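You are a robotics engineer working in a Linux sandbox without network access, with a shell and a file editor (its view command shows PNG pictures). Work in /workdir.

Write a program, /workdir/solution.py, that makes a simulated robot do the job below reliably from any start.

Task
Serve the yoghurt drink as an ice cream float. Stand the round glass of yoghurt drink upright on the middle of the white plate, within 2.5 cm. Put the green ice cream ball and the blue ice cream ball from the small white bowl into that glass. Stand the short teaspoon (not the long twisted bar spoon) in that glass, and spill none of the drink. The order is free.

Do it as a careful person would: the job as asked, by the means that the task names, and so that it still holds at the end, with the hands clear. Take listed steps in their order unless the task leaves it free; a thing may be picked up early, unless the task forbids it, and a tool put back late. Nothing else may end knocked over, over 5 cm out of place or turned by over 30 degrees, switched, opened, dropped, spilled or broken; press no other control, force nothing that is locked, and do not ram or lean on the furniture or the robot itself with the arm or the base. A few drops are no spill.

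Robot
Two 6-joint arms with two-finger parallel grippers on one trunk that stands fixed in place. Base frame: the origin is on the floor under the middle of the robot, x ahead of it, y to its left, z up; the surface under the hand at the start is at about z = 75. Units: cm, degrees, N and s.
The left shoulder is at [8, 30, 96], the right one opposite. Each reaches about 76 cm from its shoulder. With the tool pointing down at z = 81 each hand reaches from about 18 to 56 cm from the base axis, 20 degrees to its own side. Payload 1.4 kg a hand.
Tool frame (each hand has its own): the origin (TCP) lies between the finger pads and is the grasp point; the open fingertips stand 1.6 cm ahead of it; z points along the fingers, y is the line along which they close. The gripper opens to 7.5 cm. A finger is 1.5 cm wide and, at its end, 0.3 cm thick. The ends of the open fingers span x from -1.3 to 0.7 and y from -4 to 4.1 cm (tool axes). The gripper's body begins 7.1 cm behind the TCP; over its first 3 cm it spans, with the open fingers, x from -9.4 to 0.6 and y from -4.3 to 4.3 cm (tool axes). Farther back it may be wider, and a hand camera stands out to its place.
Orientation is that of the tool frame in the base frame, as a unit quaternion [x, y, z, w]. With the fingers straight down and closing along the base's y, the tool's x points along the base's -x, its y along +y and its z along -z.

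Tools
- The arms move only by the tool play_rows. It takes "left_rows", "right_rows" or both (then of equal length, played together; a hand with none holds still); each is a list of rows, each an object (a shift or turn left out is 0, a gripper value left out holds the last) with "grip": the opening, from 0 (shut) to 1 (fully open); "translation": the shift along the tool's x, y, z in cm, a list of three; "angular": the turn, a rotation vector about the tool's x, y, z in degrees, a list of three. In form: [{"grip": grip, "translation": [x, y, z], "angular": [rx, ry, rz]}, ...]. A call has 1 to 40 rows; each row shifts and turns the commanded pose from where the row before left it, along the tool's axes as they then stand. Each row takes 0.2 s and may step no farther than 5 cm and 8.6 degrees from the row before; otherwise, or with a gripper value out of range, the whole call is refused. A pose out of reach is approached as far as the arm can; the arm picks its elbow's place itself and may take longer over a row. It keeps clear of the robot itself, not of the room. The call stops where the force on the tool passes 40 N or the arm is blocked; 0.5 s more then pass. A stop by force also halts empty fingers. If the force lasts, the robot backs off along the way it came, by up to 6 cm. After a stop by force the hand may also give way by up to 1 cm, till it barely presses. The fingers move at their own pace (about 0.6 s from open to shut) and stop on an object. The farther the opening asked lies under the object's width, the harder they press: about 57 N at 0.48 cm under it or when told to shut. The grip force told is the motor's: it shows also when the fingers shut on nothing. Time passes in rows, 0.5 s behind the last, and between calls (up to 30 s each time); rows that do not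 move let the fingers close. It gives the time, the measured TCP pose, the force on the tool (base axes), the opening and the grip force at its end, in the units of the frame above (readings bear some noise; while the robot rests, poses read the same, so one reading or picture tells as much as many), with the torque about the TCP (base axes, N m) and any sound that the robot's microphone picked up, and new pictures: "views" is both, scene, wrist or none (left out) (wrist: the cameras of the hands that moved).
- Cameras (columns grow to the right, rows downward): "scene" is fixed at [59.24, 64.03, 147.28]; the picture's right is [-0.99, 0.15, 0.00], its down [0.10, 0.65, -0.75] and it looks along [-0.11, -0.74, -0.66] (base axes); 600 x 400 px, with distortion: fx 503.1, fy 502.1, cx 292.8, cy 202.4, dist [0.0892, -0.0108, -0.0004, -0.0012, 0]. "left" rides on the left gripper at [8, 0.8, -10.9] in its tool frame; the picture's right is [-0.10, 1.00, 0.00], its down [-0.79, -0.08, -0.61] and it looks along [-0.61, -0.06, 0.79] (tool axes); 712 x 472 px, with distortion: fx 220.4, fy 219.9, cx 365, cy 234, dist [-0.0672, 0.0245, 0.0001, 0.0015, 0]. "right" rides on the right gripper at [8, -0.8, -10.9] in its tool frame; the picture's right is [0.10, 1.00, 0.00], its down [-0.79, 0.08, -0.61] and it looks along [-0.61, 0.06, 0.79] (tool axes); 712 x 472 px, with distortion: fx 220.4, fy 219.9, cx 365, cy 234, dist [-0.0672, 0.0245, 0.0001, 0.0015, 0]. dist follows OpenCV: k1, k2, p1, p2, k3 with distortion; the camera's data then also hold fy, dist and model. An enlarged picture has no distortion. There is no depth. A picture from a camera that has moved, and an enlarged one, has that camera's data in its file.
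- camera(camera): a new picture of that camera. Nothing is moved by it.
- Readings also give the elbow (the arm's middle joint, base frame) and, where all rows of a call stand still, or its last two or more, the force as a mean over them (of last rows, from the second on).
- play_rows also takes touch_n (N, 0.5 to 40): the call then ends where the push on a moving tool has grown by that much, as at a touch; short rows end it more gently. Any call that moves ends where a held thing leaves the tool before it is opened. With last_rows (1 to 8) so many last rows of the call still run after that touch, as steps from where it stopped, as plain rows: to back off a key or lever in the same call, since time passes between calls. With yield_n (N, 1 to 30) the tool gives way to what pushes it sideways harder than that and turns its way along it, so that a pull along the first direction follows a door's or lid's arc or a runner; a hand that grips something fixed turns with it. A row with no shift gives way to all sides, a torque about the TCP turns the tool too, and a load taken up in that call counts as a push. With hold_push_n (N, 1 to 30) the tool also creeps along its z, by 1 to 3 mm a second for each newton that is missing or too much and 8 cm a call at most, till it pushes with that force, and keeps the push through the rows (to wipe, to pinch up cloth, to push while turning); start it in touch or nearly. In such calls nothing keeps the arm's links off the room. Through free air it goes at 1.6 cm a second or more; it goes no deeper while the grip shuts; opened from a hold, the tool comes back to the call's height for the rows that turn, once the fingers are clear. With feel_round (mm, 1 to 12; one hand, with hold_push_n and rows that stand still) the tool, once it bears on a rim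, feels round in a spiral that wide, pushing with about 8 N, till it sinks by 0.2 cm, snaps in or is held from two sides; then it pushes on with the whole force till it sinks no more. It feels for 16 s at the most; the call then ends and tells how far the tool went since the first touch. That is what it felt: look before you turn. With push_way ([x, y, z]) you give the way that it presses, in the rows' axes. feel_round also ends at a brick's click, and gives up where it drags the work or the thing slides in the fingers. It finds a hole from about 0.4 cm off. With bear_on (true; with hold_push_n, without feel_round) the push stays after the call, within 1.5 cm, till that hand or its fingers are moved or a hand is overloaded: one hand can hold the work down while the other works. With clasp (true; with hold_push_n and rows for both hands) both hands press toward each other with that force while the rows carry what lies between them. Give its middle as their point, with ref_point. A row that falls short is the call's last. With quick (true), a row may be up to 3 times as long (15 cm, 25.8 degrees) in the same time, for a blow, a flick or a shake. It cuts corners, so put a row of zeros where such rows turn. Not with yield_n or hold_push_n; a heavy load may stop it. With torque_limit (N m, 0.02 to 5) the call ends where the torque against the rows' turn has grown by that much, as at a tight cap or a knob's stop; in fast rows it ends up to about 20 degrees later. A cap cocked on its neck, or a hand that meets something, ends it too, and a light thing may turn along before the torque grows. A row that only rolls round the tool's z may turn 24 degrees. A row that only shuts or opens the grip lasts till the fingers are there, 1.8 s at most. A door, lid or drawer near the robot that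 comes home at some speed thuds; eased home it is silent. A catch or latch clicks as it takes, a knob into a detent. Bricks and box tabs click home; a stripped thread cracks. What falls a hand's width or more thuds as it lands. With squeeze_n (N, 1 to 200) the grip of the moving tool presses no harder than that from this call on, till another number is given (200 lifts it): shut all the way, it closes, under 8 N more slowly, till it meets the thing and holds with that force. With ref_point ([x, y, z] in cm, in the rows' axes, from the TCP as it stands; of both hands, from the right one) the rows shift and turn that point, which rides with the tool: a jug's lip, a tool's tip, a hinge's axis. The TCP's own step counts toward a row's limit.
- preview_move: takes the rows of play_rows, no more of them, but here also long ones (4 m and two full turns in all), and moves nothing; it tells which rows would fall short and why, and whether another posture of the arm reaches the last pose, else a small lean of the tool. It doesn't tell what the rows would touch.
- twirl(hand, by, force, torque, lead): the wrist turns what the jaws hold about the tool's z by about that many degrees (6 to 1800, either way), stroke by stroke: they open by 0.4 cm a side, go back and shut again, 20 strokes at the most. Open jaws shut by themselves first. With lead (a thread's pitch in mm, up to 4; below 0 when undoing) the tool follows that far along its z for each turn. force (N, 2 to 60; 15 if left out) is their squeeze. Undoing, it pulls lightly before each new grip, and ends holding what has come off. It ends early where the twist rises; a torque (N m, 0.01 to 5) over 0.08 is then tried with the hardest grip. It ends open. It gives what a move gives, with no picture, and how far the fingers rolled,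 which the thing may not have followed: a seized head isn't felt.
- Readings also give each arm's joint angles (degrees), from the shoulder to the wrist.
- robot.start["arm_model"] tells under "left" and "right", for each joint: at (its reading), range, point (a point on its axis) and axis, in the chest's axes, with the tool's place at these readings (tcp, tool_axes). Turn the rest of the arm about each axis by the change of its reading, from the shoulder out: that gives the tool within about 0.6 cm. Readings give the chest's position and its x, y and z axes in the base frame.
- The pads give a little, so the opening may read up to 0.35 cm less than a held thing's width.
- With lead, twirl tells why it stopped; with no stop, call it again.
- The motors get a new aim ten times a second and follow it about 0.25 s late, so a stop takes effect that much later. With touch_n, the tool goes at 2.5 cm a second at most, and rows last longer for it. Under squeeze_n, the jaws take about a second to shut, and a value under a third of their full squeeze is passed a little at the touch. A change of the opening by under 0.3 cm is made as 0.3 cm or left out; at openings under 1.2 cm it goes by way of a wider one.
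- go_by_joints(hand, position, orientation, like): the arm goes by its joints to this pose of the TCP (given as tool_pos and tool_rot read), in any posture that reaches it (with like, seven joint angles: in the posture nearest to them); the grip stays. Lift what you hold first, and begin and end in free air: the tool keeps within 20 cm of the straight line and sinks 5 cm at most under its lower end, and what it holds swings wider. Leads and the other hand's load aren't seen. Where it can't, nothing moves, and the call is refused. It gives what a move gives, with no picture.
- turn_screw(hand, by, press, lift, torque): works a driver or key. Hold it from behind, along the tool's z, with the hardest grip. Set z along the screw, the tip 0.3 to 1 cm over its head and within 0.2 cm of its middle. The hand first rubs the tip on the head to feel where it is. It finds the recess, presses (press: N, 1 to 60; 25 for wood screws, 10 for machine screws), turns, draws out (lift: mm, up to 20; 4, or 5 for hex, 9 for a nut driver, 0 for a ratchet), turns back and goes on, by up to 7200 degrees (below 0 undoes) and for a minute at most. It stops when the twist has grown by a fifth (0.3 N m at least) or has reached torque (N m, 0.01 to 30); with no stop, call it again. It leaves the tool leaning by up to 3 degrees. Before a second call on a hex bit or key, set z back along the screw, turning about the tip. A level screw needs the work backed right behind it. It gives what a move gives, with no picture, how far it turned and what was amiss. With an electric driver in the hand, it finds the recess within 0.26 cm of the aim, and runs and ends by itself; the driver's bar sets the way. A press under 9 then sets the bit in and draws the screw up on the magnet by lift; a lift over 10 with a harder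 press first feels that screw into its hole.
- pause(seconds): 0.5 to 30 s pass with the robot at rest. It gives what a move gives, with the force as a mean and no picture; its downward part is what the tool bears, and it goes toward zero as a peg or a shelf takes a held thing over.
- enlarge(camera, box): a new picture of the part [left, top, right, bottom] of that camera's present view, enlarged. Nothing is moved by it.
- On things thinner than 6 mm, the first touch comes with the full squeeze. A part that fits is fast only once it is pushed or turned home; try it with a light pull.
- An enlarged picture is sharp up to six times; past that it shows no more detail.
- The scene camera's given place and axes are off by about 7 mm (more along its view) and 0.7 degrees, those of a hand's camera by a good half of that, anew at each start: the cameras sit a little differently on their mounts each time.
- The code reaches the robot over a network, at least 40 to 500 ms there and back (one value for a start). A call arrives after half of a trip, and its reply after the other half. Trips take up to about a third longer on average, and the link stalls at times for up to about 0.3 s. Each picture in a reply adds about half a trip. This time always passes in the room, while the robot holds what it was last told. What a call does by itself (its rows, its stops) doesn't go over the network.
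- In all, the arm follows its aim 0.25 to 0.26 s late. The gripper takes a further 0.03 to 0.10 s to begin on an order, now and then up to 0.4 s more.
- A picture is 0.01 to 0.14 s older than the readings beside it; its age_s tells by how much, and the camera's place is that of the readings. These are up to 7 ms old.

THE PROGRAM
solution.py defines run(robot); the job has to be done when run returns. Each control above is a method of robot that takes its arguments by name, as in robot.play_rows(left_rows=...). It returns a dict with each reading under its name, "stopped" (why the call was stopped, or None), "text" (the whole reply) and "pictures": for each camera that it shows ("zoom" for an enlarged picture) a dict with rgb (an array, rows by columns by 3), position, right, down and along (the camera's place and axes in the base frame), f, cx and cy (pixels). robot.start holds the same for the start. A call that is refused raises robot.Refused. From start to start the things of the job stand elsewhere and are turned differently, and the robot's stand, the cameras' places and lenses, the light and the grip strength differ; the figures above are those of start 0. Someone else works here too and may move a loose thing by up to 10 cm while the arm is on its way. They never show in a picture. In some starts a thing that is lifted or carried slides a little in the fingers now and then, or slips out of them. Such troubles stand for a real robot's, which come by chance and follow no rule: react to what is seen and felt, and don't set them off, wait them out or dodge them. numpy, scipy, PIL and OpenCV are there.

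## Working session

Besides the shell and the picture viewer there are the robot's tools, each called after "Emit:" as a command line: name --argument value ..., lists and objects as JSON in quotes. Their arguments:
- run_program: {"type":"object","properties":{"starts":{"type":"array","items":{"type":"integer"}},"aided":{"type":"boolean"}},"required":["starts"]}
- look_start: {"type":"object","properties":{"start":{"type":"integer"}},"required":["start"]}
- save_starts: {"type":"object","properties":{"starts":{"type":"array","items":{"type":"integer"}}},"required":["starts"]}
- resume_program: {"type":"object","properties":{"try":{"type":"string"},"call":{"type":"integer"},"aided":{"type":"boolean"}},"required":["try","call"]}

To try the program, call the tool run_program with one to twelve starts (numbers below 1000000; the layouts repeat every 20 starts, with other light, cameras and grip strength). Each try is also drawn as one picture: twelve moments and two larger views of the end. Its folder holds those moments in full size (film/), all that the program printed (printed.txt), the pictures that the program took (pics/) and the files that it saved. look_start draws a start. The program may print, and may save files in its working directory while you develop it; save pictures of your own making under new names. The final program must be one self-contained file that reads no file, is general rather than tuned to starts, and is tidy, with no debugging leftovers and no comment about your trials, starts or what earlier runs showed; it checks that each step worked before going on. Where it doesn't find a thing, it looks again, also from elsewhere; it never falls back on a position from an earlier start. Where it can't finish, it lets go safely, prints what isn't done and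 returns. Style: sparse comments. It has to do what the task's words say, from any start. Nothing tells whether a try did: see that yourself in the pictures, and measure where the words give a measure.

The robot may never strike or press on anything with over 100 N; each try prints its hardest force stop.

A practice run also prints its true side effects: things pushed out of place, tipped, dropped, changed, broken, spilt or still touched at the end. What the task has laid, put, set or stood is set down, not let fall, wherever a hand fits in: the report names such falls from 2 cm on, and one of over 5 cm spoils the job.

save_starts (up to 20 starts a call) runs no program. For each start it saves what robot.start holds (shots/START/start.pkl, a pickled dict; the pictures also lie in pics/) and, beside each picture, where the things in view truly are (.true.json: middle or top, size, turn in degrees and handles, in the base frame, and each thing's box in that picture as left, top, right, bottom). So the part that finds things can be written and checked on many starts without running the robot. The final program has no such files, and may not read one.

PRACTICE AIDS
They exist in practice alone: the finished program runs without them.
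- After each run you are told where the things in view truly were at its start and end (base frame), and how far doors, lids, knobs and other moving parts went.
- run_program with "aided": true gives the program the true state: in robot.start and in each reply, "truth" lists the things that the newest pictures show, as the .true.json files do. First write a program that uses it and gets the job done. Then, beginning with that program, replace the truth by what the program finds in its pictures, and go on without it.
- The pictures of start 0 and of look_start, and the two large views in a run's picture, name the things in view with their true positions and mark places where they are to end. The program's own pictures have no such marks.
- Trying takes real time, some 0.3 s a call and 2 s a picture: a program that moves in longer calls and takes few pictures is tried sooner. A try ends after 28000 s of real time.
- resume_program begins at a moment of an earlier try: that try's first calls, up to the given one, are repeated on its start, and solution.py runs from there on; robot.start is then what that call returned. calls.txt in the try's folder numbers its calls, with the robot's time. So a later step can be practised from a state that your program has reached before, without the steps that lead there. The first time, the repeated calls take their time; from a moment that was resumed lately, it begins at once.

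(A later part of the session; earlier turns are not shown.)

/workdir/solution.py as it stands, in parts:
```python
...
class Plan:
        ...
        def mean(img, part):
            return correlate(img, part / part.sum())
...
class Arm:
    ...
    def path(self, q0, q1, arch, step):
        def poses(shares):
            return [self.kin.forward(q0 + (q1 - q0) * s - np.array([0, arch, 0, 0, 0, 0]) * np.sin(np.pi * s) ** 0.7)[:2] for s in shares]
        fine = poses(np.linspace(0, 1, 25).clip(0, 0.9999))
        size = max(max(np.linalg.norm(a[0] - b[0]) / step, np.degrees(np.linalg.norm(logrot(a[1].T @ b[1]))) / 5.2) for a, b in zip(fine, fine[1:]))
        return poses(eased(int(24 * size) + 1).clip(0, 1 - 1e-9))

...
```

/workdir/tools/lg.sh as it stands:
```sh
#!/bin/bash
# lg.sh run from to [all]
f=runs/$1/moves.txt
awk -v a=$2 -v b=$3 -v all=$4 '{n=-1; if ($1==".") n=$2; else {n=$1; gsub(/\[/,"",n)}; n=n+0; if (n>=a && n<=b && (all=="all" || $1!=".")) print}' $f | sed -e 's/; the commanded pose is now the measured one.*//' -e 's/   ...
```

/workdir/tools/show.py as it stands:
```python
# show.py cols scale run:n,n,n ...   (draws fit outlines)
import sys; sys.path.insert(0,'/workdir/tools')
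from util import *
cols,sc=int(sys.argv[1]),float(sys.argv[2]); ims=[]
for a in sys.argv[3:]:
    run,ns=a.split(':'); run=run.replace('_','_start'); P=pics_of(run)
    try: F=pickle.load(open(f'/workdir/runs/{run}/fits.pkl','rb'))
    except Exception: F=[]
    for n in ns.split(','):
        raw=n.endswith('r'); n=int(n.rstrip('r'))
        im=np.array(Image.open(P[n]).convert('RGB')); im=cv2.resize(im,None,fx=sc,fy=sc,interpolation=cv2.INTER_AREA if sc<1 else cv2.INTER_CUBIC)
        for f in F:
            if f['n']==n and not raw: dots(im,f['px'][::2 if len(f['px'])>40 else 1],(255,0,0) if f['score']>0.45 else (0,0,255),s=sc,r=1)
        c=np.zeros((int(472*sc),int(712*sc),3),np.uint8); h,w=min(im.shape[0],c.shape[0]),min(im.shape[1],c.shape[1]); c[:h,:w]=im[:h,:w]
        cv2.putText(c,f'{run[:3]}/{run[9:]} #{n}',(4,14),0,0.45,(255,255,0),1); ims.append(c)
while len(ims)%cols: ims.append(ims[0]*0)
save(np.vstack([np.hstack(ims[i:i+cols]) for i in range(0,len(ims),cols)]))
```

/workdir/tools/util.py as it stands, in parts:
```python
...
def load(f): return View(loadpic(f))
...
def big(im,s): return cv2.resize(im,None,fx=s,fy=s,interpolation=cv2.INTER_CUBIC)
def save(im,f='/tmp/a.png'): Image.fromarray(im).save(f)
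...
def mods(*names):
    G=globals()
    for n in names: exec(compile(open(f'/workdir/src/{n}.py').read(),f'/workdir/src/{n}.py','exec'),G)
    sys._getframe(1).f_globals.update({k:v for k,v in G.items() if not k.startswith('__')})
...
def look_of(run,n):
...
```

```bash
cd /workdir && W=200 tools/lg.sh 027_start29 48 100 all | grep -v "fit bowl" | cut -c1-170 | head -90
```

```text
 . 48 l n=7 p=[42.13 16.01 91.85] lag=[0. 0.09 0.2 ] [-0. -0.3 -0. ] F=[-7.5, 4.6, -1.4] w=7.51 0.1 
[49 65s] fit glass [46.88 14.23 75.48] tilt [ 0.8 -1.7] score 0.65 d=[ 0.48 -0.17 -0.12] tcp [42.14 16.01 91.85]
[49 65s] afloat [0.0, 0.0] ['glass']
[49 65s] fit plate [46.69 14.01 74.81] tilt [-0.7 0.6] score 0.77 d=[ 0.19 -0.19 -0.19] tcp [42.14 16.01 91.85]
[49 65s] off the middle [0.19 0.23 0.67]
 . 50 l n=6 p=[ 31.95 20.02 102.18] lag=[ 0.19 0.06 -0.44] [ 0.3 0.9 -0.1] F=[-1.2, 0.4, -4.2] w=7.51 0.1 
 . 51 l n=14 p=[ 23.74 50.86 102.73] lag=[-0.04 -0.32 0.11] [ 0.3 0.3 -0.2] F=[0.2, -1.3, -1.8] w=7.51 0.0 
 . 52 r n=15 p=[ 30.61 -17.71 102.47] lag=[-0.09 -0.12 -0.15] [ 0.5 0.4 -0.1] F=[-1.3, -1.1, -1.5] w=7.51 0.0 
 . 53 r n=10 p=[53.52 -5.84 89.44] lag=[-0.12 0.22 0.44] [ 0.3 -0.3 -0. ] F=[8.3, 4.5, 0.9] w=7.51 0.1 
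[54 78s] fit green [59.91 -5.82 76.98] tilt [0. 0.] score 0.7 0.66 d=[ 0.51 -0.12 0.28] tcp [53.58 -5.96 89.35]
[54 78s] fit blue [58.03 -1.85 76.96] tilt [0. 0.] score 0.76 0.83 d=[ 0.03 -0.45 0.26] tcp [53.58 -5.96 89.35]
[54 78s] ball grasp left -0.71 z [ 0.47 -0.53 -0.71] x [-0.47 0.53 -0.71] tilt 0.0
 . 55 r n=10 p=[ 30.96 -17.59 102.52] lag=[ 0.26 -0. -0.1 ] [ 0.1 -0. 0.1] F=[4.3, 2.8, 3.7] w=7.51 0.0 
 . 56 r n=15 p=[ 23.8 -51.14 102.67] lag=[0.03 0.04 0.05] [-0.1 -0.2 0.2] F=[-0.3, 1.1, -1.2] w=7.51 0.2 
 . 57 l n=16 p=[ 29.86 15.64 102.69] lag=[ 0.19 -0.07 0.07] [-0.2 0.1 0.2] F=[1.0, 0.9, 0.1] w=7.51 0.0 
 . 58 l n=15 p=[59.35 -5.3 87.93] lag=[-0.09 -0.01 0.39] [0. 0.3 0.4] F=[-5.5, 2.1, -1.1] w=3.59 0.1 
[59 99s] fit green [60.2 -5.73 76.65] tilt [0. 0.] score 0.54 0.8 d=[ 0.8 -0.03 -0.05] tcp [59.36 -5.3 87.94]
[59 99s] fit blue [59.13 -1.37 76.63] tilt [0. 0.] score 0.74 0.68 d=[ 1.13 0.03 -0.07] tcp [59.36 -5.3 87.94]
 . 60 l n=7 p=[59.97 -5.6 81.05] lag=[ 0.15 -0.42 1.02] [-0.4 -0.5 0.3] F=[-4.8, 2.8, 1.5] w=3.59 0.0 
[61 102s] fit green [59.59 -5.18 76.81] tilt [0. 0.] score 0.43 0.56 d=[0.19 0.52 0.11] tcp [59.98 -5.62 81.06]
[61 102s] fit blue [60.7 -3.21 76.79] tilt [0. 0.] score 0.12 0.08 d=[ 2.7 -1.81 0.09] tcp [59.98 -5.62 81.06]
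 . 62 l n=7 p=[59. -4.57 77.23] lag=[ 0.02 -0.34 0.28] [-0. 0.2 0.1] F=[2.8, -2.2, -0.1] w=3.59 0.1 
 . 63 l n=2 p=[58.98 -4.55 77.26] lag=[-0.12 -0.24 -0.43] [0.1 0.2 0.1] F=[-0.5, 0.1, -2.3] w=3.59 0.1 
[63 106s] at ball [-0.14 0.1 -0.11]
 . 64 l n=2 p=[58.96 -4.55 77.35] lag=[-0.14 -0.24 -0.34] [0.2 0.3 0. ] F=[3.6, -2.5, -0.4] w=2.59 0.0 
 . 65 l n=1 p=[58.96 -4.55 77.34] lag=[-0.14 -0.24 -0.38] [0.2 0.3 0. ] F=[1.4, -0.9, -0.7] w=2.59 0.1 
[65 108s] at ball [-0.16 0.1 -0.03]
 . 66 l n=6 p=[58.93 -4.6 77.33] lag=[-0.17 -0.29 -0.39] [0.2 0.3 0. ] F=[-0.1, -0.2, -0.2] w=2.08 0.0 stopped in row 4 (left hand): the held thing left the tool
 . 69 l n=3 p=[58.93 -4.6 77.34] lag=[0. 0. 0.] [0. 0. 0.] F=[0.8, 0.0, 0.3] w=2.59 0.1 
[69 113s] trouble the green ball was missed
 . 70 l n=11 p=[58.74 -4.43 86.47] lag=[-0.19 0.17 -1.53] [ 0.7 1.2 -0. ] F=[-5.0, 3.5, -3.4] w=2.59 0.1 
 . 71 l n=15 p=[ 30.09 15.71 102.6 ] lag=[ 0.34 -0.14 -0.02] [-0.2 -0.2 0.1] F=[1.6, 0.1, 0.8] w=2.59 0.2 
 . 72 l n=16 p=[ 23.88 51.03 102.68] lag=[ 0.1 -0.15 0.06] [ 0.2 0. -0.4] F=[0.0, -2.8, -1.0] w=2.59 0.0 
 . 73 r n=15 p=[ 30.61 -17.76 102.57] lag=[-0.13 -0.1 -0.05] [-0. 0. 0.4] F=[-3.0, -2.4, -3.1] w=7.51 0.0 
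 . 74 r n=11 p=[53.69 -5.82 89.33] lag=[-0.54 0.12 0.33] [-0. -0. 0.3] F=[-10.1, -4.3, -1.0] w=7.51 0.0 
[75 129s] fit green [59.82 -5.88 76.97] tilt [0. 0.] score 0.69 0.71 d=[ 0.32 -0.28 0.47] tcp [53.65 -5.83 89.32]
[75 129s] fit blue [58.11 -1.84 76.98] tilt [0. 0.] score 0.8 0.84 d=[ 0.11 -0.44 0.28] tcp [53.65 -5.83 89.32]
[75 129s] ball grasp right -0.58 z [ 0.18 0.62 -0.77] x [-0.22 -0.73 -0.64] tilt -0.0
 . 76 r n=10 p=[57.79 -2.3 88.13] lag=[-0.13 0.17 0.53] [-0.3 -0.5 -0.3] F=[-9.8, -2.7, -0.2] w=3.59 0.0 
[77 141s] fit green [60.08 -5.83 77.07] tilt [0. 0.] score 0.72 0.79 d=[ 0.58 -0.23 0.57] tcp [57.84 -2.35 88.1 ]
[77 141s] fit blue [58.39 -1.85 77.1 ] tilt [0. 0.] score 0.74 0.75 d=[ 0.39 -0.45 0.4 ] tcp [57.84 -2.35 88.1 ]
 . 78 r n=7 p=[58.38 -2.35 81.34] lag=[0.07 0.28 0.94] [-0.1 -0.9 -0.1] F=[-1.0, 0.6, 1.5] w=3.59 0.0 
 . 79 r n=1 p=[58.02 -2.57 80.42] lag=[-0.09 0.17 0.42] [-0.4 -0.4 -0.1] F=[0.7, 1.5, 1.0] w=3.59 0.1 
 . 80 r n=1 p=[58.07 -2.55 80.61] lag=[-0.2 0.09 0.1 ] [-0.4 -0.4 -0.1] F=[-6.1, -2.6, -0.1] w=3.59 0.0 
[81 147s] fit green [60.4 -4.71 76.97] tilt [0. 0.] score 0.08 0.5 d=[0.9 0.89 0.47] tcp [58.1 -2.59 80.57]
[81 147s] fit blue [58.3 -2.35 77.01] tilt [0. 0.] score 0.52 0.69 d=[ 0.3 -0.95 0.31] tcp [58.1 -2.59 80.57]
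 . 82 r n=5 p=[58.41 -2.8 79.02] lag=[0.11 0.24 0.86] [-0.2 -0.8 -0. ] F=[-2.2, 0.0, 1.6] w=3.59 0.0 
[82 149s] at ball [0.31 0.15 1.36]
 . 83 r n=2 p=[58.37 -2.85 78.61] lag=[0.07 0.19 0.45] [-0. -0.9 -0. ] F=[1.1, 0.8, 1.0] w=2.7 0.1 
 . 84 r n=4 p=[58.46 -2.83 78.18] lag=[0.16 0.21 0.96] [-0. -1. -0.] F=[-2.3, -1.2, 2.4] w=2.7 0.1 
[84 152s] at ball [0.36 0.12 0.52]
 . 85 r n=6 p=[58.46 -2.87 77.93] lag=[0.16 0.17 0.71] [ 0.1 -0.9 -0.2] F=[-1.4, -0.1, 0.9] w=2.0 0.1 
 . 87 r n=3 p=[58.38 -2.92 77.75] lag=[0.08 0.12 0.53] [ 0. -0.8 -0.1] F=[1.6, 0.5, 1.0] w=2.7 0.2 
[87 156s] trouble the blue ball was missed
 . 88 r n=11 p=[58. -3.13 86.33] lag=[-0.3 -0.09 -1.14] [-0.7 0.9 -0.1] F=[-10.4, -3.0, -2.9] w=2.7 0.1 
 . 89 r n=11 p=[54.11 -6.49 88.45] lag=[ 0.08 -0.04 -0.73] [-0.2 0.3 0.5] F=[4.6, 1.3, -0.2] w=7.48 0.1 
[90 162s] fit green [59.49 -5.51 77.05] tilt [0. 0.] score 0.53 0.74 d=[-0.01 -0.11 0.55] tcp [54.11 -6.47 88.45]
[90 162s] fit blue [59. -0.36 77.06] tilt [0. 0.] score 0.84 0.88 d=[-0.2 0.04 0.36] tcp [54.11 -6.47 88.45]
[90 162s] ball grasp right -1.27 z [ 0.2 0.16 -0.97] x [-0.01 0.99 0.17] tilt 0.2
 . 91 r n=23 p=[59.24 -5.4 88.33] lag=[-0.06 0.16 0.4 ] [-0.4 -0.9 0.7] F=[-8.4, -3.2, -1.4] w=3.48 0.0 
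[92 179s] fit green [59.72 -5.54 76.58] tilt [0. 0.] score 0.68 0.66 d=[ 0.22 -0.14 0.08] tcp [59.2 -5.3 88.34]
[92 179s] fit blue [59. -0.7 76.6] tilt [0. 0.] score 0.72 0.81 d=[-0.2 -0.3 -0.1] tcp [59.2 -5.3 88.34]
 . 93 r n=7 p=[59.7 -5.51 81.08] lag=[0.15 0.2 0.82] [-0.3 -1.1 0.5] F=[6.7, 2.4, 0.8] w=3.48 0.1 
 . 94 r n=1 p=[59.35 -5.65 80.12] lag=[0.01 0.11 0.28] [-0.5 -0.6 0.5] F=[3.6, 2.2, 2.2] w=3.48 0.0 
 . 95 r n=1 p=[59.28 -5.65 80.21] lag=[-0.2 0.01 -0.16] [-0.6 -0.4 0.5] F=[-2.3, -0.8, -0.5] w=3.48 0.1 
 . 96 r n=1 p=[59.79 -5.48 81.3 ] lag=[0.1 0.09 0.48] [-0.3 -1.1 0.5] F=[-12.8, -3.3, 0.7] w=3.48 0.1 
[97 184s] fit green [59.51 -5.35 76.41] tilt [0. 0.] score 0.48 0.55 d=[ 0.01 0.05 -0.09] tcp [59.82 -5.36 81.28]
[97 184s] fit blue [58.83 -0.54 76.41] tilt [0. 0.] score 0.5 0.77 d=[-0.37 -0.14 -0.29] tcp [59.82 -5.36 81.28]
 . 98 r n=7 p=[59.9 -5.21 79.14] lag=[0.69 0.28 1.73] [ 0.4 -2.3 0.5] F=[1.3, 0.4, 3.3] w=3.48 0.1 
[98 188s] at ball [0.59 0.19 1.85]
[98 188s] trouble the fingers did not get round the green ball
 . 99 r n=9 p=[58.94 -5.52 85.14] lag=[-0.27 -0.03 -1.13] [-0.4 0.6 0.5] F=[0.1, 0.3, -1.7] w=3.48 0.1 
 . 100 r n=23 p=[53.41 -5.87 88.29] lag=[-0.17 -0.21 -0.71] [-0.3 0.8 -0.4] F=[7.4, 4.0, -0.1] w=7.48 0.1 
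```

```bash
cd /workdir && for s in 22 34 32 20 21; do echo == $s; grep -E "afloat|handle|off the|trouble" runs/027_start$s/moves.txt | cut -c1-120; done; ls runs/027_start22 runs/027_start22/film
```

```text
== 22
[51 86s] afloat [0.0, 0.0] ['glass']
[51 86s] off the middle [-0.15  0.45  0.62]
[75 133s] afloat [0.97, 0.0] ['glass', 'green']
[75 133s] off the middle [-0.28  0.21  0.95]
[99 180s] afloat [0.88, 0.79] ['blue', 'glass', 'green']
[99 180s] off the middle [-0.27  0.18  0.91]
[122 236s] trouble the left arm halted: stopped in row 15 (left hand): the held thing left the tool; the commanded pose 
[172 327s] afloat [0.47, 0.67] ['blue', 'glass', 'green', 'spoon']
[173 327s] handle 0.16 True
[173 327s] off the middle [-0.07  0.03  0.36]
== 34
[48 73s] afloat [0.0, 0.0] ['glass']
[48 73s] off the middle [ 0.42 -0.27  0.72]
[73 115s] afloat [0.96, 0.0] ['glass', 'green']
[73 115s] off the middle [ 0.26 -0.46  0.99]
[101 156s] afloat [0.92, 0.79] ['blue', 'glass', 'green']
[101 156s] off the middle [ 0.23 -0.51  1.1 ]
[159 260s] afloat [0.58, 0.79] ['blue', 'glass', 'green', 'spoon']
[160 260s] handle 0.28 True
[160 260s] off the middle [ 0.23 -0.05  0.85]
== 32
[54 83s] afloat [0.0, 0.0] ['glass']
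[54 83s] off the middle [ 0.46 -0.97  0.26]
[85 136s] afloat [0.96, 0.0] ['glass', 'green']
[85 136s] off the middle [-0.16 -1.06  0.96]
[95 152s] trouble the fingers did not get round the blue ball
[123 194s] afloat [0.97, 0.82] ['blue', 'glass', 'green']
[123 194s] off the middle [-0.16 -1.05  1.  ]
[174 279s] afloat [0.63, 0.49] ['blue', 'glass', 'green', 'spoon']
[175 279s] handle 0.19 True
[175 279s] off the middle [-0.16 -0.69  0.76]
== 20
[54 83s] afloat [0.0, 0.0] ['glass']
[54 83s] off the middle [-0.27 -0.24  1.17]
[80 122s] afloat [0.96, 0.0] ['glass', 'green']
[80 122s] off the middle [-0.32  0.13  0.95]
[103 160s] afloat [0.97, 0.82] ['blue', 'glass', 'green']
[103 160s] off the middle [-0.18 -0.01  1.22]
[187 300s] afloat [0.83, 0.63] ['blue', 'glass', 'green', 'spoon']
[188 300s] handle 0.53 True
[188 300s] off the middle [-0.53  0.44  0.9 ]
== 21
[46 67s] afloat [0.0, 0.0] ['glass']
[46 67s] off the middle [-0.3  -0.04  1.05]
[72 114s] afloat [0.97, 0.0] ['glass', 'green']
[72 114s] off the middle [-0.33 -0.08  1.08]
[103 156s] afloat [0.84, 0.83] ['blue', 'glass', 'green']
[103 156s] off the middle [-0.33 -0.06  1.1 ]
[115 189s] trouble the teaspoon is not where it was
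[165 282s] trouble the left arm halted: stopped in row 8 (left hand): the held thing left the tool; the commanded pose i
[168 290s] afloat [0.83, 0.37] ['blue', 'glass', 'green', 'spoon']
[169 290s] handle 0.03 False
[169 290s] off the middle [-0.36  0.51  1.09]
[174 306s] afloat [0.93, 0.45] ['blue', 'glass', 'green', 'spoon']
[175 306s] handle 0.03 False
[175 306s] off the middle [ 0.13 -0.29  1.01]
[177 312s] afloat [0.92, 0.86] ['blue', 'glass', 'green', 'spoon']
[178 312s] handle 0.0 False
[178 312s] off the middle [-0.53 -0.08  0.84]
[198 357s] trouble the left arm halted: stopped in row 8 (left hand): the held thing left the tool; the commanded pose i
[201 364s] afloat [0.86, 0.43] ['blue', 'glass', 'green', 'spoon']
[202 364s] handle 0.03 False
[202 364s] off the middle [-0.3   0.49  0.99]
[204 369s] afloat [0.91, 0.7] ['blue', 'glass', 'green', 'spoon']
[205 369s] handle 0.0 False
[205 369s] off the middle [-0.41  0.33  0.86]
[207 375s] afloat [0.8, 0.39] ['blue', 'glass', 'green', 'spoon']
[208 375s] handle 0.01 False
[208 375s] off the middle [-0.27  0.61  0.98]
[283 499s] afloat [0.68, 0.36] ['blue', 'glass', 'green', 'spoon']
[284 499s] handle 0.52 True
[284 499s] off the middle [-0.34  0.54  1.11]
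runs/027_start22:
calls.txt
clutter107.pkl
clutter126.pkl
film
film.png
fits.pkl
moves.txt
pics
printed.txt
solution.py

runs/027_start22/film:
00_0s.png
01_14s.png
02_36s.png
03_57s.png
04_76s.png
05_104s.png
06_125s.png
07_160s.png
08_189s.png
09_229s.png
10_290s.png
11_336s.png
```

```bash
cd /workdir && python3 tools/show.py 3 0.7 027_29:54,59,61,68,77,81,86,92,97 && W=200 tools/lg.sh 027_start29 100 261 all | grep -E "ball grasp|at ball|trouble|fit green|n=6 .*w=[12]\." | cut -c1-150 | head -70
```

```text
[101 196s] fit green [58.87 -5.68 77.07] tilt [0. 0.] score 0.27 0.79 d=[0.37 0.02 0.57] tcp [53.38 -5.89 88.3 ]
[101 196s] ball grasp right 0.04 z [ 0.32 0.28 -0.91] x [-0.68 -0.6 -0.42] tilt -0.0
[103 199s] fit green [58.57 -6.16 76.51] tilt [0. 0.] score 0.53 0.83 d=[ 0.07 -0.46 0.01] tcp [56.36 -4.51 88.2 ]
[106 203s] fit green [59.63 -5.58 76.62] tilt [0. 0.] score 0.03 0.38 d=[1.13 0.12 0.12] tcp [56.64 -5. 80.31]
[107 206s] at ball [0.2 0.11 0.9 ]
[109 208s] at ball [0.21 0.15 0.43]
 . 110 r n=6 p=[56.73 -4.99 77.68] lag=[0.27 0.28 0.9 ] [ 0.1 -1.1 0.1] F=[-2.8, -1.4, 1.6] w=2.19 0.2 
[112 211s] trouble the blue ball was missed
[115 216s] fit green [56.61 -1.98 76.86] tilt [0. 0.] score 0.44 0.78 d=[-0.59 0.32 0.36] tcp [53.99 -6.07 88.14]
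[115 216s] ball grasp right -0.71 z [ 0.36 0.35 -0.87] x [-0.62 -0.6 -0.5 ] tilt 0.0
[117 221s] fit green [57.23 -2.04 76.73] tilt [0. 0.] score 0.3 0.82 d=[0.03 0.26 0.23] tcp [56.3 -2.58 88.02]
[121 226s] fit green [57.67 -2.14 76.72] tilt [0. 0.] score 0.12 0.7 d=[0.47 0.16 0.22] tcp [56.49 -2.88 80.27]
[122 228s] at ball [0.27 0.18 1.59]
[122 228s] trouble the fingers did not get round the green ball
[125 232s] fit green [57.05 -1.7 76.92] tilt [0. 0.] score 0.34 0.8 d=[-0.15 0.6 0.42] tcp [53.83 -6.09 88.47]
[125 232s] ball grasp right -0.73 z [ 0.41 0.09 -0.91] x [-0.89 -0.19 -0.42] tilt 0.0
[127 237s] fit green [57.14 -2.47 76.37] tilt [0. 0.] score 0.48 0.84 d=[-0.06 -0.17 -0.13] tcp [55.96 -4.18 87.57]
[129 240s] fit green [57.83 -2.45 76.62] tilt [0. 0.] score 0.16 0.72 d=[ 0.63 -0.15 0.12] tcp [56.09 -4.32 81.14]
[130 243s] at ball [0.21 0.18 0.9 ]
[132 245s] at ball [0.28 0.18 0.35]
 . 133 r n=6 p=[56.28 -4.61 77.51] lag=[0.55 0.54 0.98] [ 0.8 -1.5 0.1] F=[-0.8, -0.5, -0.8] w=2.13 0.9 stopped in row 5 (right hand): the held thing 
[155 290s] fit green [60.73 -3.24 76.94] tilt [0. 0.] score 0.76 0.69 d=[-0.17 -0.24 0.44] tcp [53.41 -6. 89.33]
[155 290s] ball grasp right -0.06 z [ 0.56 0.11 -0.82] x [-0.8 -0.16 -0.57] tilt -0.0
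[157 294s] fit green [60.57 -3.06 76.43] tilt [0. 0.] score 0.76 0.83 d=[-0.33 -0.06 -0.07] tcp [59.92 -3.68 87.87]
[161 298s] fit green [60.62 -3.31 76.51] tilt [0. 0.] score 0.75 0.71 d=[-0.28 -0.31 0.01] tcp [60.07 -3.11 80.48]
[162 301s] at ball [0.25 0.32 1.62]
[162 301s] trouble the fingers did not get round the green ball
[165 305s] fit green [60.85 -3.23 77.01] tilt [0. 0.] score 0.82 0.69 d=[-0.05 -0.23 0.51] tcp [53.59 -5.93 88.2 ]
[165 305s] ball grasp right -0.66 z [ 0.67 -0.23 -0.71] x [-0.67 0.23 -0.71] tilt 0.0
[167 313s] fit green [60.77 -3.73 76.37] tilt [0. 0.] score 0.62 0.88 d=[-0.13 -0.73 -0.13] tcp [60.17 -3.27 87.92]
[170 316s] fit green [56.1 -4.01 76.35] tilt [0. 0.] score 0.02 0.02 d=[-4.8 -1.01 -0.15] tcp [59.87 -3.37 79.72]
[172 319s] at ball [0.25 0.06 0.72]
[174 322s] at ball [0.38 0.31 0.46]
 . 175 r n=6 p=[60.42 -2.64 76.97] lag=[ 0.14 -0.06 0.57] [ 0. -0.3 -0.2] F=[5.5, 2.9, 0.2] w=1.92 0.5 
[177 325s] trouble the green ball was missed
[180 331s] fit green [60.41 -3.65 76.95] tilt [0. 0.] score 0.52 0.68 d=[-0.29 -0.25 0.45] tcp [53.5 -5.92 88.24]
[180 331s] ball grasp right -0.68 z [ 0.56 0.11 -0.82] x [-0.8 -0.15 -0.57] tilt -0.0
[182 350s] fit green [60.68 -3.69 76.6 ] tilt [0. 0.] score 0.49 0.81 d=[-0.02 -0.29 0.1 ] tcp [59.77 -4. 87.96]
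[187 355s] fit green [60.49 -3.66 76.48] tilt [0. 0.] score 0.42 0.7 d=[-0.21 -0.26 -0.02] tcp [60.14 -3.72 80.62]
[188 358s] at ball [0.2 0.09 1.29]
[190 361s] at ball [ 0.13 0.08 -0.11]
 . 191 r n=6 p=[60.04 -3.66 76.97] lag=[ 0.16 -0.09 0.68] [ 0. -0.5 -0. ] F=[0.7, -0.7, 1.6] w=2.08 0.0 
[193 364s] trouble the green ball was missed
[196 369s] fit green [60.47 -3.7 76.95] tilt [0. 0.] score 0.58 0.69 d=[-0.23 -0.3 0.45] tcp [53.78 -5.77 88.09]
[196 369s] ball grasp right -0.98 z [ 0.32 0.47 -0.82] x [-0.15 -0.83 -0.54] tilt -0.2
[198 393s] fit green [60.67 -4.06 76.72] tilt [0. 0.] score 0.5 0.77 d=[-0.03 -0.66 0.22] tcp [60.1 -4.16 88.08]
[201 397s] fit green [61.26 -3.68 76.81] tilt [0. 0.] score 0.19 0.77 d=[ 0.56 -0.28 0.31] tcp [60.48 -4.54 80.52]
[202 399s] at ball [-0.09 0.06 0.68]
[204 401s] at ball [-0.05 -0.04 0.13]
 . 205 r n=6 p=[60.34 -4.74 77.53] lag=[0.09 0.1 0.8 ] [-0. -0.6 -0.2] F=[-11.5, -4.7, 3.2] w=2.24 0.1 
[207 405s] trouble the green ball was missed
```

View /tmp/a.png

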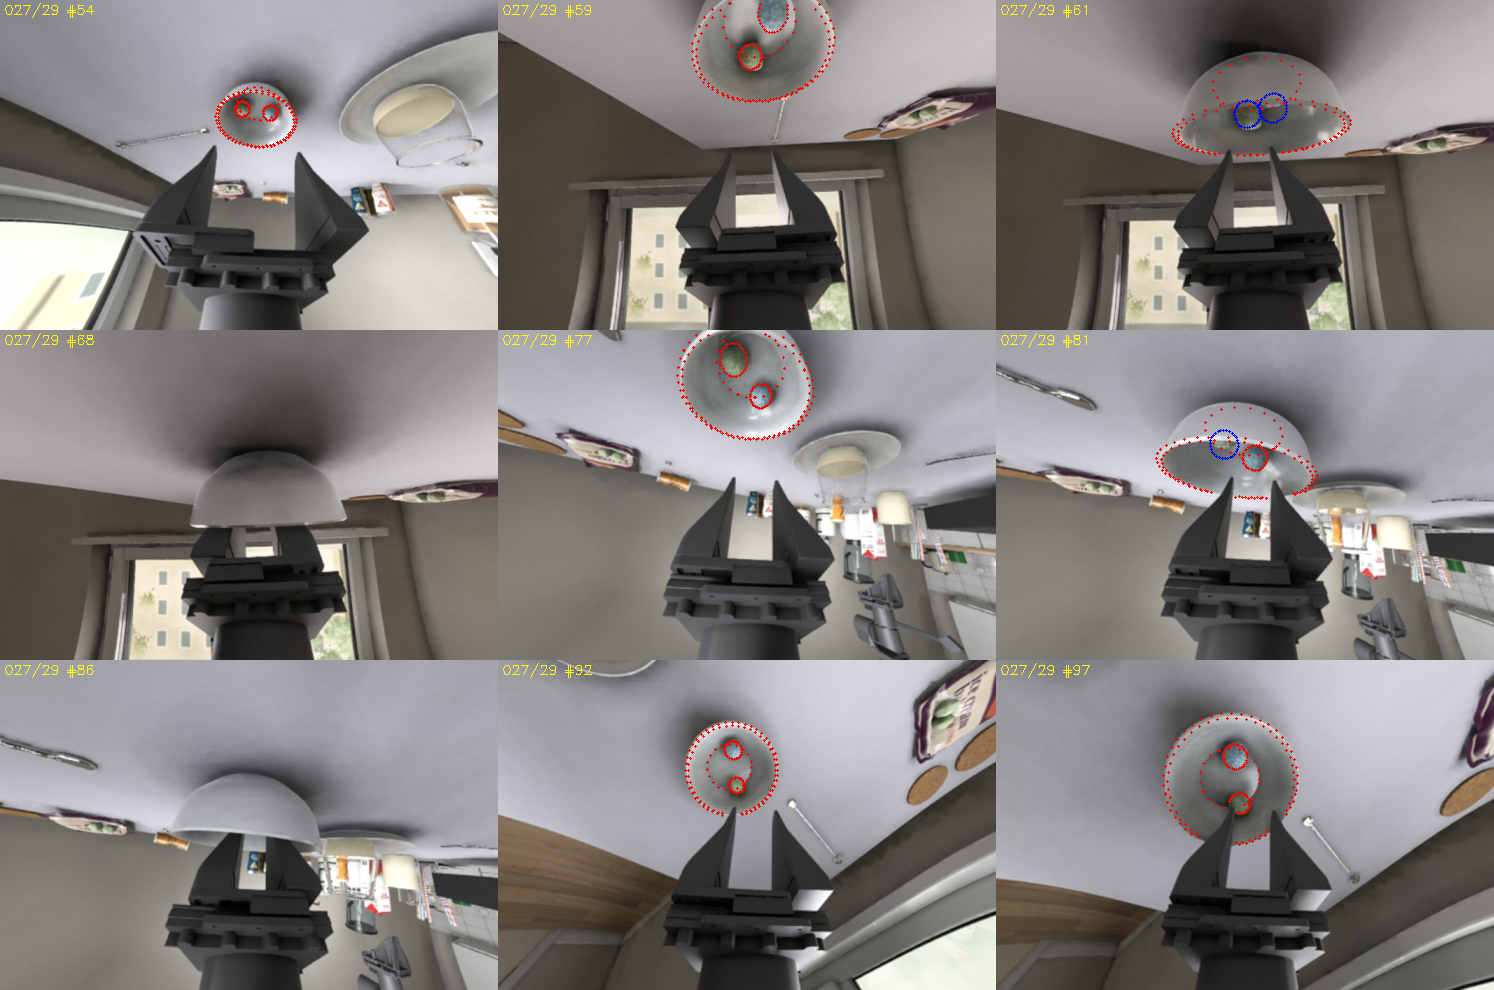

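```bash
cd /workdir && cat src/e5.py | head -75; for r in 020 021 022 023 024; do echo "== $r"; cut -c1-330 runs/${r}_start14/printed.txt | head -14; done
```

```text
def glass(A, E):
    g = tr('round glass')
    d = g - A.base
    yaw = azimuth(d); u = unit([d[0], d[1], 0])
    pitch = 57
    R = tool_frame(yaw, pitch)
    G = g * [1, 1, 0] + [0, 0, 84.8] - 0.0 * u
    A.travel(G - 12 * u + 5 * UP, R)
    A.line(G - 6.5 * u); A.settle(G - 6.5 * u)
    E.hand(A, g + UP, 120)
    A.line(A.cp + G - A.p, step=0.7); A.settle(G, tries=2)
    E.hand(A, g + UP, 150); E.zoom(g + 3 * UP, 100); show('round glass')
    A.grip(0, squeeze_n=35, rest=3)
    E.hand(A, g + UP, 150); show('round glass')
    z0 = A.p[2]
    for k in range(4):
        A.line(A.cp + 1.5 * UP, step=0.5)
        E.zoom(g + 4 * UP, 100); show('round glass')
    E.hand(A, A.p - 4 * UP, 150)
    P = tr('side plate')
    d = P - A.base; yaw2 = azimuth(d) - 20
    R2 = tool_frame(yaw2, pitch)
    P1 = P * [1, 1, 0] + [0, 0, A.cp[2]]
    A.line(P1, R2, step=1.2, turn=2)
    E.hand(A, A.p - 4 * UP, 150); E.zoom(P1 - 5 * UP, 100); show('round glass'); show('side plate')
    A.line(A.cp + (tr('side plate') - tr('round glass')) * [1, 1, 0] - (tr('round glass')[2] - 81.3) * UP, step=0.5)
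    for k in range(6):
        E.zoom(P1 - 5 * UP, 100); show('round glass')
        A.line(A.cp - 0.6 * UP, step=0.3, rest=2)
    A.grip(7.5, rest=2)
    E.zoom(P1 - 5 * UP, 100); show('round glass')
    u = unit(R2[:, 2] * [1, 1, 0])
    A.line(A.cp - 2 * u + 6 * UP, step=0.7)
    E.hand(A, P1 - 7 * UP, 140); E.zoom(P1 - 5 * UP, 100); show('round glass')

def ball(A, E, name, depth):
    b = tr(name); other = tr('blue ice cream ball' if 'green' in name else 'green ice cream ball')
    yaw = azimuth(b - A.base)
    R = tool_frame(yaw - 30, 15)
    A.travel(b + 14 * UP, R, grip=4.2)
    E.hand(A, b, 120)
    b = tr(name)
    A.line(b + 5 * UP - 1.0 * R[:, 2]); A.settle(b + 5 * UP - 1.0 * R[:, 2])
    E.hand(A, b, 100)
    G = b - 0.9 * R[:, 2] + 0.3 * UP
    A.line(A.cp + G - A.p, step=0.7); A.settle(G, tries=2)
    E.hand(A, b, 80); show(name)
    A.grip(0, squeeze_n=4, rest=8)
    E.hand(A, b, 80); show(name)
    A.line(A.cp + 12 * UP, step=1)
    E.hand(A, A.p, 80); show(name)
    g = tr('round glass')
    R = tool_frame(azimuth(g - A.base), 21)
    A.line(g * [1, 1, 0] + 89 * UP, R)
    E.hand(A, g + 3 * UP, 130); show(name)
    A.line(A.cp + (g - tr(name)) * [1, 1, 0] - 2 * UP - 0.6 * unit(R[:, 2] * [1, 1, 0]), step=0.5)
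    E.hand(A, g + 3 * UP, 130); E.zoom(g + 3 * UP, 100); show(name)
    A.line(A.cp + (84.2 - depth - tr(name)[2]) * UP, step=0.5)
    E.hand(A, g + 3 * UP, 130); E.zoom(g + 3 * UP, 100); show(name); show('round glass')
    A.grip(A.width + 0.5, rest=4)
    E.hand(A, g + 3 * UP, 130); E.zoom(g + 3 * UP, 100); show(name); show('round glass')
    A.line(A.cp + 8 * UP, step=1)
    E.hand(A, g + 3 * UP, 130); E.zoom(g + 3 * UP, 100); show(name)

def run(robot):
    np.set_printoptions(precision=2, suppress=True, linewidth=200)
    A = Arm(robot, 'right'); E = Eye(robot)
    glass(A, E)
    ball(A, E, 'green ice cream ball', 0.0)
    ball(A, E, 'blue ice cream ball', 2.3)
== 020
[32.61, -31.33, 77.66]
moving 2.15 | 2.02/2.9/1.4 2.14/1.4/1.2H2 2.18/1.2/1.3 2.02/2.2/1.1H2 2.14/1.2/1.2H2 2.18/1.2/1.3 2.00/3.1/1.1H2 2.02/2.7/1.5 2.14/1.9/1.2H2 2.18/1.4/1.4 2.00/2.9/1.5 2.12/1.6/1.1H2 [32.57, -31.29, 77.73]
moving 2.05 | 2.07/2.0/1.1 1.96/3.4/1.1H2 1.67/3.9/1.3H2 BROKE 2.74/0.1/0.8 {'name': 'green ice cream ball', 'centre': [32.7, -31.1, 76.4], 'size': [2.4, 2.4, 2.4], 'yaw': -90.0, 'tilt': 1, 'foot_top_z': [75.2, 77.7]} [32.57, -31.31, 77.73]
== 021
[32.61, -31.33, 77.66]
1 | 2.12/1.5>2.12/1.9 2.23/0.8>2.23/1.1 2.09/2.0>2.09/2.3 2.12/1.7>2.12/1.0 2.00/3.0>2.00/3.1 2.20/0.7>2.20/0.9 2.21/0.9>2.21/1.3 2.14/1.6>2.14/1.9 2.18/0.9>2.18/1.7 2.20/1.4>2.20/1.2 2.12/1.7>2.12/0.9 2.07/1.7>2.07/2.0 2.11/1.7>2.11/2.2 2.21/0.9>2.21/0.9 2.07/2.0>2.07/2.3 2.11/1.8>2.11/1.6 2.14/1.6>2.14/1.3 2.25/0.6>2.25/0.4 1.
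1.5 | 2.09/1.4>2.09/1.9 2.21/0.7>2.21/1.1 1.69/13.6>0.94/0.9 BROKE 3.33/0.1 {'name': 'green ice cream ball', 'centre': [33.3, -31.3, 76.4], 'size': [2.4, 2.4, 2.4], 'yaw': -98.0, 'tilt': 36, 'foot_top_z': [74.5, 78.3]} [32.79, -31.48, 78.38]
== 022
C2 squeeze 1 to 2.15 | 2.21/0.7 2.14/1.3H 2.09/1.5 2.12/1.4 2.14/1.1H 2.09/1.4 2.12/1.6 2.14/1.3H 2.09/1.8 2.12/1.6 2.14/1.9H 2.09/1.9H 2.12/1.7H 2.23/0.9 2.09/2.1 2.11/1.3 2.14/0.6H 2.09/1.8 2.21/1.3 2.12/1.5H 2.09/2.4 2.11/1.8 2.14/1.0H 2.09/1.9 2.12/1.4 2.14/1.4H 2.09/1.7H 2.12/1.8H 2.14/1.5H 2.09/2.4 2.21/1.2 2.12/1.9H 2.09/
C1 moving 2.2 | 2.05/2.4 2.03/2.4 2.03/2.6 2.03/2.8 2.02/2.6 2.03/2.5 2.03/2.1 2.03/2.2 2.07/2.5 2.20/1.0H 2.21/0.9 2.23/0.1 2.23/0.1 2.23/0.2 2.23/0.0 BROKE
== 023
Traceback (most recent call last):
  File "solution.py", line 8, in run
    show('start', robot.camera(camera='left'))
    ~~~~^^^^^^^^^^^^^^^^^^^^^^^^^^^^^^^^^^^^^^
  File "solution.py", line 6, in show
    print(tag, r['left_tool_pos'], r['left_gripper_width'], r['left_finger_force'], r['stopped'], t and (t[0]['centre'], t[0]['yaw'], t[0]['tilt'], t[0]['foot_top_z']))
               ~^^^^^^^^^^^^^^^^^
KeyError: 'left_tool_pos'
== 024
start None None None None ([23.8, 16.0, 76.5], -145.0, 89, [74.1, 78.8])
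0 [27.47, 17.83, 77.0] 0.22 32.0 None ([23.9, 15.8, 76.7], -145.0, 90, [74.4, 79.0])
1 [27.38, 17.85, 78.47] 0.22 31.2 None ([23.8, 15.8, 78.1], -145.0, 90, [75.8, 80.4])
2 [27.29, 17.85, 79.91] 0.22 32.6 None ([23.7, 15.8, 79.5], -145.0, 90, [77.3, 81.8])
3 [27.3, 17.82, 81.55] 0.22 31.4 None ([23.7, 15.7, 81.2], -145.0, 90, [78.9, 83.5])
4 [27.31, 17.89, 83.21] 0.22 31.7 None ([23.7, 15.8, 82.8], -145.0, 90, [80.6, 85.1])
5 [27.29, 17.89, 84.69] 0.22 31.4 None ([23.7, 15.8, 84.3], -145.0, 90, [82.1, 86.6])
6 [27.28, 17.91, 86.31] 0.22 31.5 None ([23.7, 15.8, 85.9], -145.0, 90, [83.7, 88.2])
7 [27.37, 17.93, 87.97] 0.22 31.8 None ([23.7, 15.7, 87.6], -145.0, 90, [85.3, 89.9])
8 [27.35, 17.95, 89.59] 0.22 32.2 None ([23.7, 15.8, 89.2], -145.0, 90, [86.9, 91.5])
wait [27.37, 17.94, 89.61] 0.22 31.9 None ([23.7, 15.8, 89.2], -145.0, 90, [87.0, 91.5])
end None None None None ([23.7, 15.8, 89.2], -145.0, 90, [87.0, 91.5])
```

```bash
cd /workdir && for s in 22 34 32 20 21 29; do echo == $s; grep -A1 "at ball" runs/027_start$s/moves.txt | grep -E "^ +\. " | sed -e 's/.*\] w=/w=/' -e 's/stopped in \(row [0-9]\).*left the tool.*/LEFT \1/' | tr '\n' '|'; echo; done; python3 - <<'E'
import pickle
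F=pickle.load(open('/workdir/runs/027_start29/fits.pkl','rb'))
for f in F:
    if f['n'] in (61,75) and f['name']=='green': print(f['truth']['green'])
E
```

```text
== 22
w=2.58 0.0  |w=2.18 1.0 LEFT row 5|w=2.75 0.1  |w=2.11 1.7 LEFT row 4|
== 34
w=2.73 0.0  |w=2.0 3.1 LEFT row 3|w=2.55 0.0  |w=2.26 0.3  |
== 32
w=2.71 0.1  |w=2.15 1.6 LEFT row 4|w=2.71 0.1  |w=2.11 1.9 LEFT row 4|
== 20
w=2.6 0.1  |w=2.22 1.5  |w=2.75 0.1  |w=2.18 1.8  |
== 21
w=2.68 0.0  |w=2.12 2.2 LEFT row 4|w=2.6 0.0  |w=2.2 0.8  |
== 29
w=2.59 0.0  |w=2.08 0.0 LEFT row 4|w=2.7 0.1  |w=2.0 0.1  |w=2.78 0.0  |w=2.19 0.2  |w=2.7 0.0  |w=2.13 0.9 LEFT row 5|w=2.81 0.0  |w=1.92 0.5  |w=2.7 0.1  |w=2.08 0.0  |w=2.59 0.0  |w=2.24 0.1  |
{'name': 'green ice cream ball', 'centre': [59.4, -5.7, 76.7], 'size': [2.4, 2.4, 2.4], 'yaw': -45.0, 'tilt': 0, 'foot_top_z': [75.5, 77.9]}
{'name': 'green ice cream ball', 'centre': [59.5, -5.6, 76.5], 'size': [2.4, 2.4, 2.4], 'yaw': -45.0, 'tilt': 0, 'foot_top_z': [75.3, 77.7]}
```

```bash
cd /workdir && cat > /tmp/bz.py <<'E'
import sys; sys.path.insert(0,'/workdir/tools')
from util import *
mods('base','find','fit','see')
ims=[]
for n in (54,59,75,77,92,117,157,182):
    L,F=look_of('027_29',n); f=[f for f in F if f['name']=='green'][0]
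    c=f['px'].mean(0).astype(int); im=np.pad(L.rgb,((60,60),(60,60),(0,0)))[c[1]+60-36:c[1]+60+36,c[0]+60-36:c[0]+60+36]
    im=big(im,4); cv2.putText(im,f'#{n} z{f["truth"]["green"]["centre"][2]} t{f["truth"]["green"]["tilt"]}',(4,14),0,0.5,(255,0,0),1); ims.append(im)
save(np.vstack([np.hstack(ims[i:i+4]) for i in range(0,len(ims),4)]))
E
python3 /tmp/bz.py; ls /workdir/runs/02[0-2]_start14; sed -n '/^def run/,$p' runs/022_start14/solution.py | tail -45
```

```text
/workdir/runs/020_start14:
calls.txt
film
film.png
pics
printed.txt
solution.py

/workdir/runs/021_start14:
calls.txt
film
film.png
pics
printed.txt
solution.py

/workdir/runs/022_start14:
calls.txt
film
film.png
printed.txt
solution.py
def run(robot):
    def play(rows, **kw):
        r = robot.play_rows(right_rows=rows, **kw)
        return f"{r['right_gripper_width']:.2f}/{r['right_finger_force']:.1f}{'H' if r['stopped'] else ''}", r
    def g(w, dz=0):
        return {'grip': w / 7.5, 'translation': [0, 0, dz]}
    play([g(2.75, -0.35), g(2.75, -0.35), {}])
    for name, rows, squeeze in (('C2 squeeze 1 to 2.15', [g(2.15), {}, {}], 1), ('C1 moving 2.2', [g(2.2, 0.03), g(2.2, -0.03)], 200)):
        out, empty = [], 0
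        for k in range(45):
            play([g((2.75, 2.85, 2.95)[k % 3])], squeeze_n=squeeze)
            s, r = play(rows)
            out.append(s)
            empty = empty + 1 if r['right_finger_force'] < 0.35 else 0
            if empty > 3:
                print(name, '|', ' '.join(out), 'BROKE')
                return
        print(name, '|', ' '.join(out), r['right_tool_pos'])
```

View /tmp/a.png

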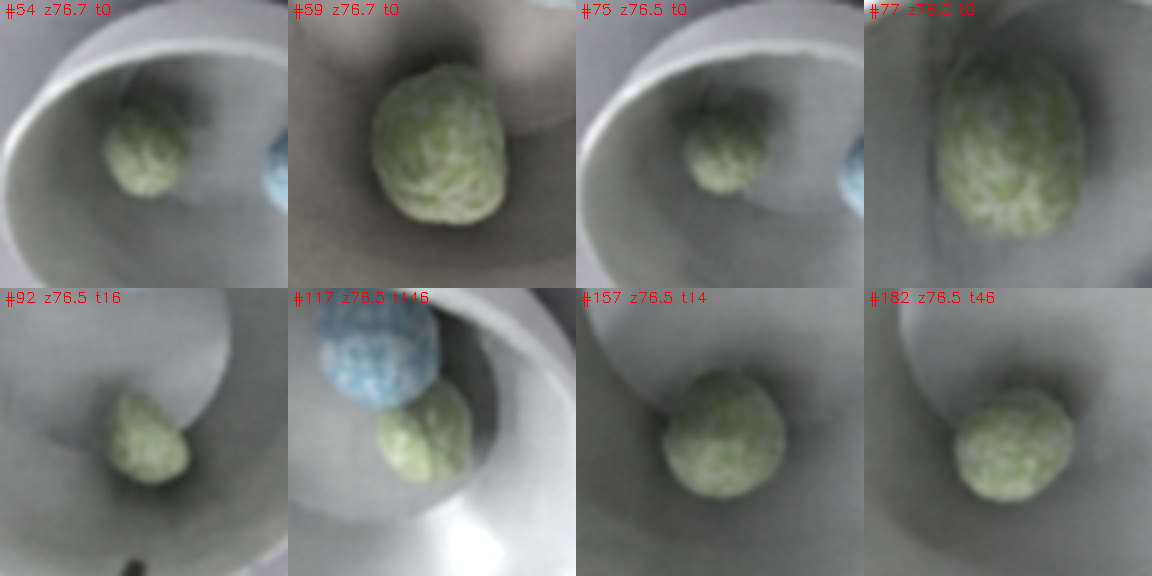

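```bash
cd /workdir && cat > solution.py <<'E'
import numpy as np
def run(robot):
    T=[0.0]
    def play(rows, **kw):
        r = robot.play_rows(left_rows=rows, **kw)
        dt=r['time']-T[0]; T[0]=r['time']
        return r['left_gripper_width'], r['left_finger_force'], dt, r
    def g(w, dz=0):
        return {'grip': w / 7.5, 'translation': [0, 0, dz]}
    play([{}])
    print('idle', play([{}])[2], play([{}])[2])
    # speed
    for sq in (1, 200):
        play([g(7.5)], squeeze_n=200)
        out=[play([g(0.5, 0.05)], squeeze_n=sq)[:3]]
        for k in range(4):
            out.append(play([{'translation':[0,0,0.05*(-1)**(k+1)]}])[:3])
        print('speed', sq, ' '.join(f'{w:.2f}/{f:.1f}/{t:.2f}' for w,f,t in out))
    for sq in (1, 200):
        for start in (2.55, 2.75, 3.0):
            out=[]
            for target in (2.4, 2.3, 2.25, 2.2, 2.12, 2.0):
                play([g(3.6)], squeeze_n=200)
                w0=play([g(start)], squeeze_n=sq)[0]
                w,f,t,r=play([g(target)])
                w2=play([{}, {}])[0]
                out.append(f'{w0:.2f}>[{target}]{w:.2f},{w2:.2f} {t:.1f}s')
            print(sq, start, ' | '.join(out))
E
```

```text
(no output)
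```

Emit:
run_program --starts '[29]' --aided true

```text
start 29: the program ran to its end; ended at 162 s after 159 calls; force stops 0; side effects: none; picture: runs/028_start29/film.png
truly, at the start (base frame, cm): round glass middle [71.5, 34.9, 79.6], turned -45.0 degrees; side plate middle [46.5, 14.2, 76.0], turned -161.0 degrees; green ice cream ball middle [59.4, -5.7, 76.7], turned -45.0 degrees; blue ice cream ball middle [58.0, -1.4, 76.7], turned -45.0 degrees; teaspoon middle [24.7, 15.3, 75.7], turned -130.0 degrees; glass top [71.5, 34.9, 75.4], turned -45.0 degrees; mug middle [23.0, 43.5, 79.7], turned 155.0 degrees; opened yoghurt bottle middle [40.0, 47.0, 79.9], turned 125.0 degrees; small bowl middle [58.7, -3.5, 77.3], turned -45.0 degrees; tall glass middle [17.0, 52.3, 82.5], turned -45.0 degrees; paper straw middle [10.0, 56.8, 85.8], turned -39.0 degrees; paper straw middle [10.6, 58.0, 85.8], turned -5.0 degrees; paper straw middle [10.7, 58.9, 85.8], turned 8.0 degrees; paper straw middle [4.6, 58.3, 85.8], turned -170.0 degrees; foil lid of the white yoghurt bottle middle [65.0, 45.2, 84.6]; paper straw middle [9.0, 61.5, 85.8], turned 60.0 degrees
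truly, at the end (base frame, cm): round glass middle [71.5, 34.9, 79.6], turned -45.0 degrees; side plate middle [46.5, 14.2, 76.0], turned -161.0 degrees; green ice cream ball middle [59.4, -5.7, 76.7], turned -45.0 degrees; blue ice cream ball middle [58.0, -1.4, 76.7], turned -45.0 degrees; teaspoon middle [24.7, 15.3, 75.7], turned -130.0 degrees; glass top [71.5, 34.9, 75.4], turned -45.0 degrees; mug middle [23.0, 43.5, 79.7], turned 155.0 degrees; opened yoghurt bottle middle [40.0, 47.0, 79.9], turned 125.0 degrees; small bowl middle [58.7, -3.5, 77.3], turned -45.0 degrees; tall glass middle [17.0, 52.3, 82.5], turned -45.0 degrees; paper straw middle [10.0, 56.8, 85.8], turned -39.0 degrees; paper straw middle [10.6, 58.0, 85.8], turned -5.0 degrees; paper straw middle [10.7, 58.9, 85.8], turned 8.0 degrees; foil lid of the white yoghurt bottle middle [65.0, 45.2, 84.6]; paper straw middle [4.6, 58.3, 85.8], turned -170.0 degrees; paper straw middle [9.0, 61.5, 85.8], turned 60.0 degrees
idle 0.7 0.7999999999999998
speed 1 0.59/0.1/5.70 0.57/0.1/1.30 0.57/0.1/0.70 0.57/0.0/0.80 0.57/0.0/0.80
speed 200 0.46/0.1/1.10 0.46/0.1/0.80 0.46/0.0/0.80 0.46/0.1/0.70 0.46/0.2/0.80
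1 2.55 2.57>[2.4]2.27,2.27 1.3s | 2.35>[2.3]2.35,2.35 1.2s | 2.57>[2.25]2.27,2.27 1.3s | 2.57>[2.2]2.16,2.16 1.3s | 2.57>[2.12]2.16,2.16 1.0s | 2.57>[2.0]1.86,1.86 1.0s
1 2.75 2.57>[2.4]2.24,2.24 1.5s | 2.62>[2.3]2.32,2.32 1.2s | 2.62>[2.25]2.24,2.24 0.8s | 2.62>[2.2]2.24,2.24 1.2s | 2.62>[2.12]1.92,1.92 1.0s | 2.62>[2.0]1.92,1.92 1.0s
1 3.0 2.94>[2.4]2.24,2.24 0.8s | 2.94>[2.3]2.24,2.24 0.7s | 2.94>[2.25]2.24,2.24 1.0s | 2.94>[2.2]2.02,2.02 0.9s | 3.02>[2.12]2.02,2.02 1.2s | 2.94>[2.0]1.92,1.92 1.1s
200 2.55 2.54>[2.4]2.54,2.54 0.7s | 2.54>[2.3]2.24,2.24 0.8s | 2.54>[2.25]2.24,2.24 1.3s | 2.54>[2.2]2.24,2.24 1.3s | 2.54>[2.12]2.13,2.13 0.8s | 2.54>[2.0]2.02,2.02 1.0s
200 2.75 2.73>[2.4]2.43,2.43 1.2s | 2.73>[2.3]2.32,2.32 1.0s | 2.73>[2.25]2.24,2.24 0.9s | 2.73>[2.2]2.24,2.24 0.9s | 2.73>[2.12]2.13,2.13 1.0s | 2.73>[2.0]2.02,2.02 0.8s
200 3.0 3.02>[2.4]2.43,2.43 1.0s | 3.02>[2.3]2.32,2.32 0.8s | 3.02>[2.25]2.24,2.24 0.8s | 3.02>[2.2]2.24,2.24 0.8s | 3.02>[2.12]2.13,2.13 0.9s | 3.02>[2.0]2.02,2.02 1.0s
```

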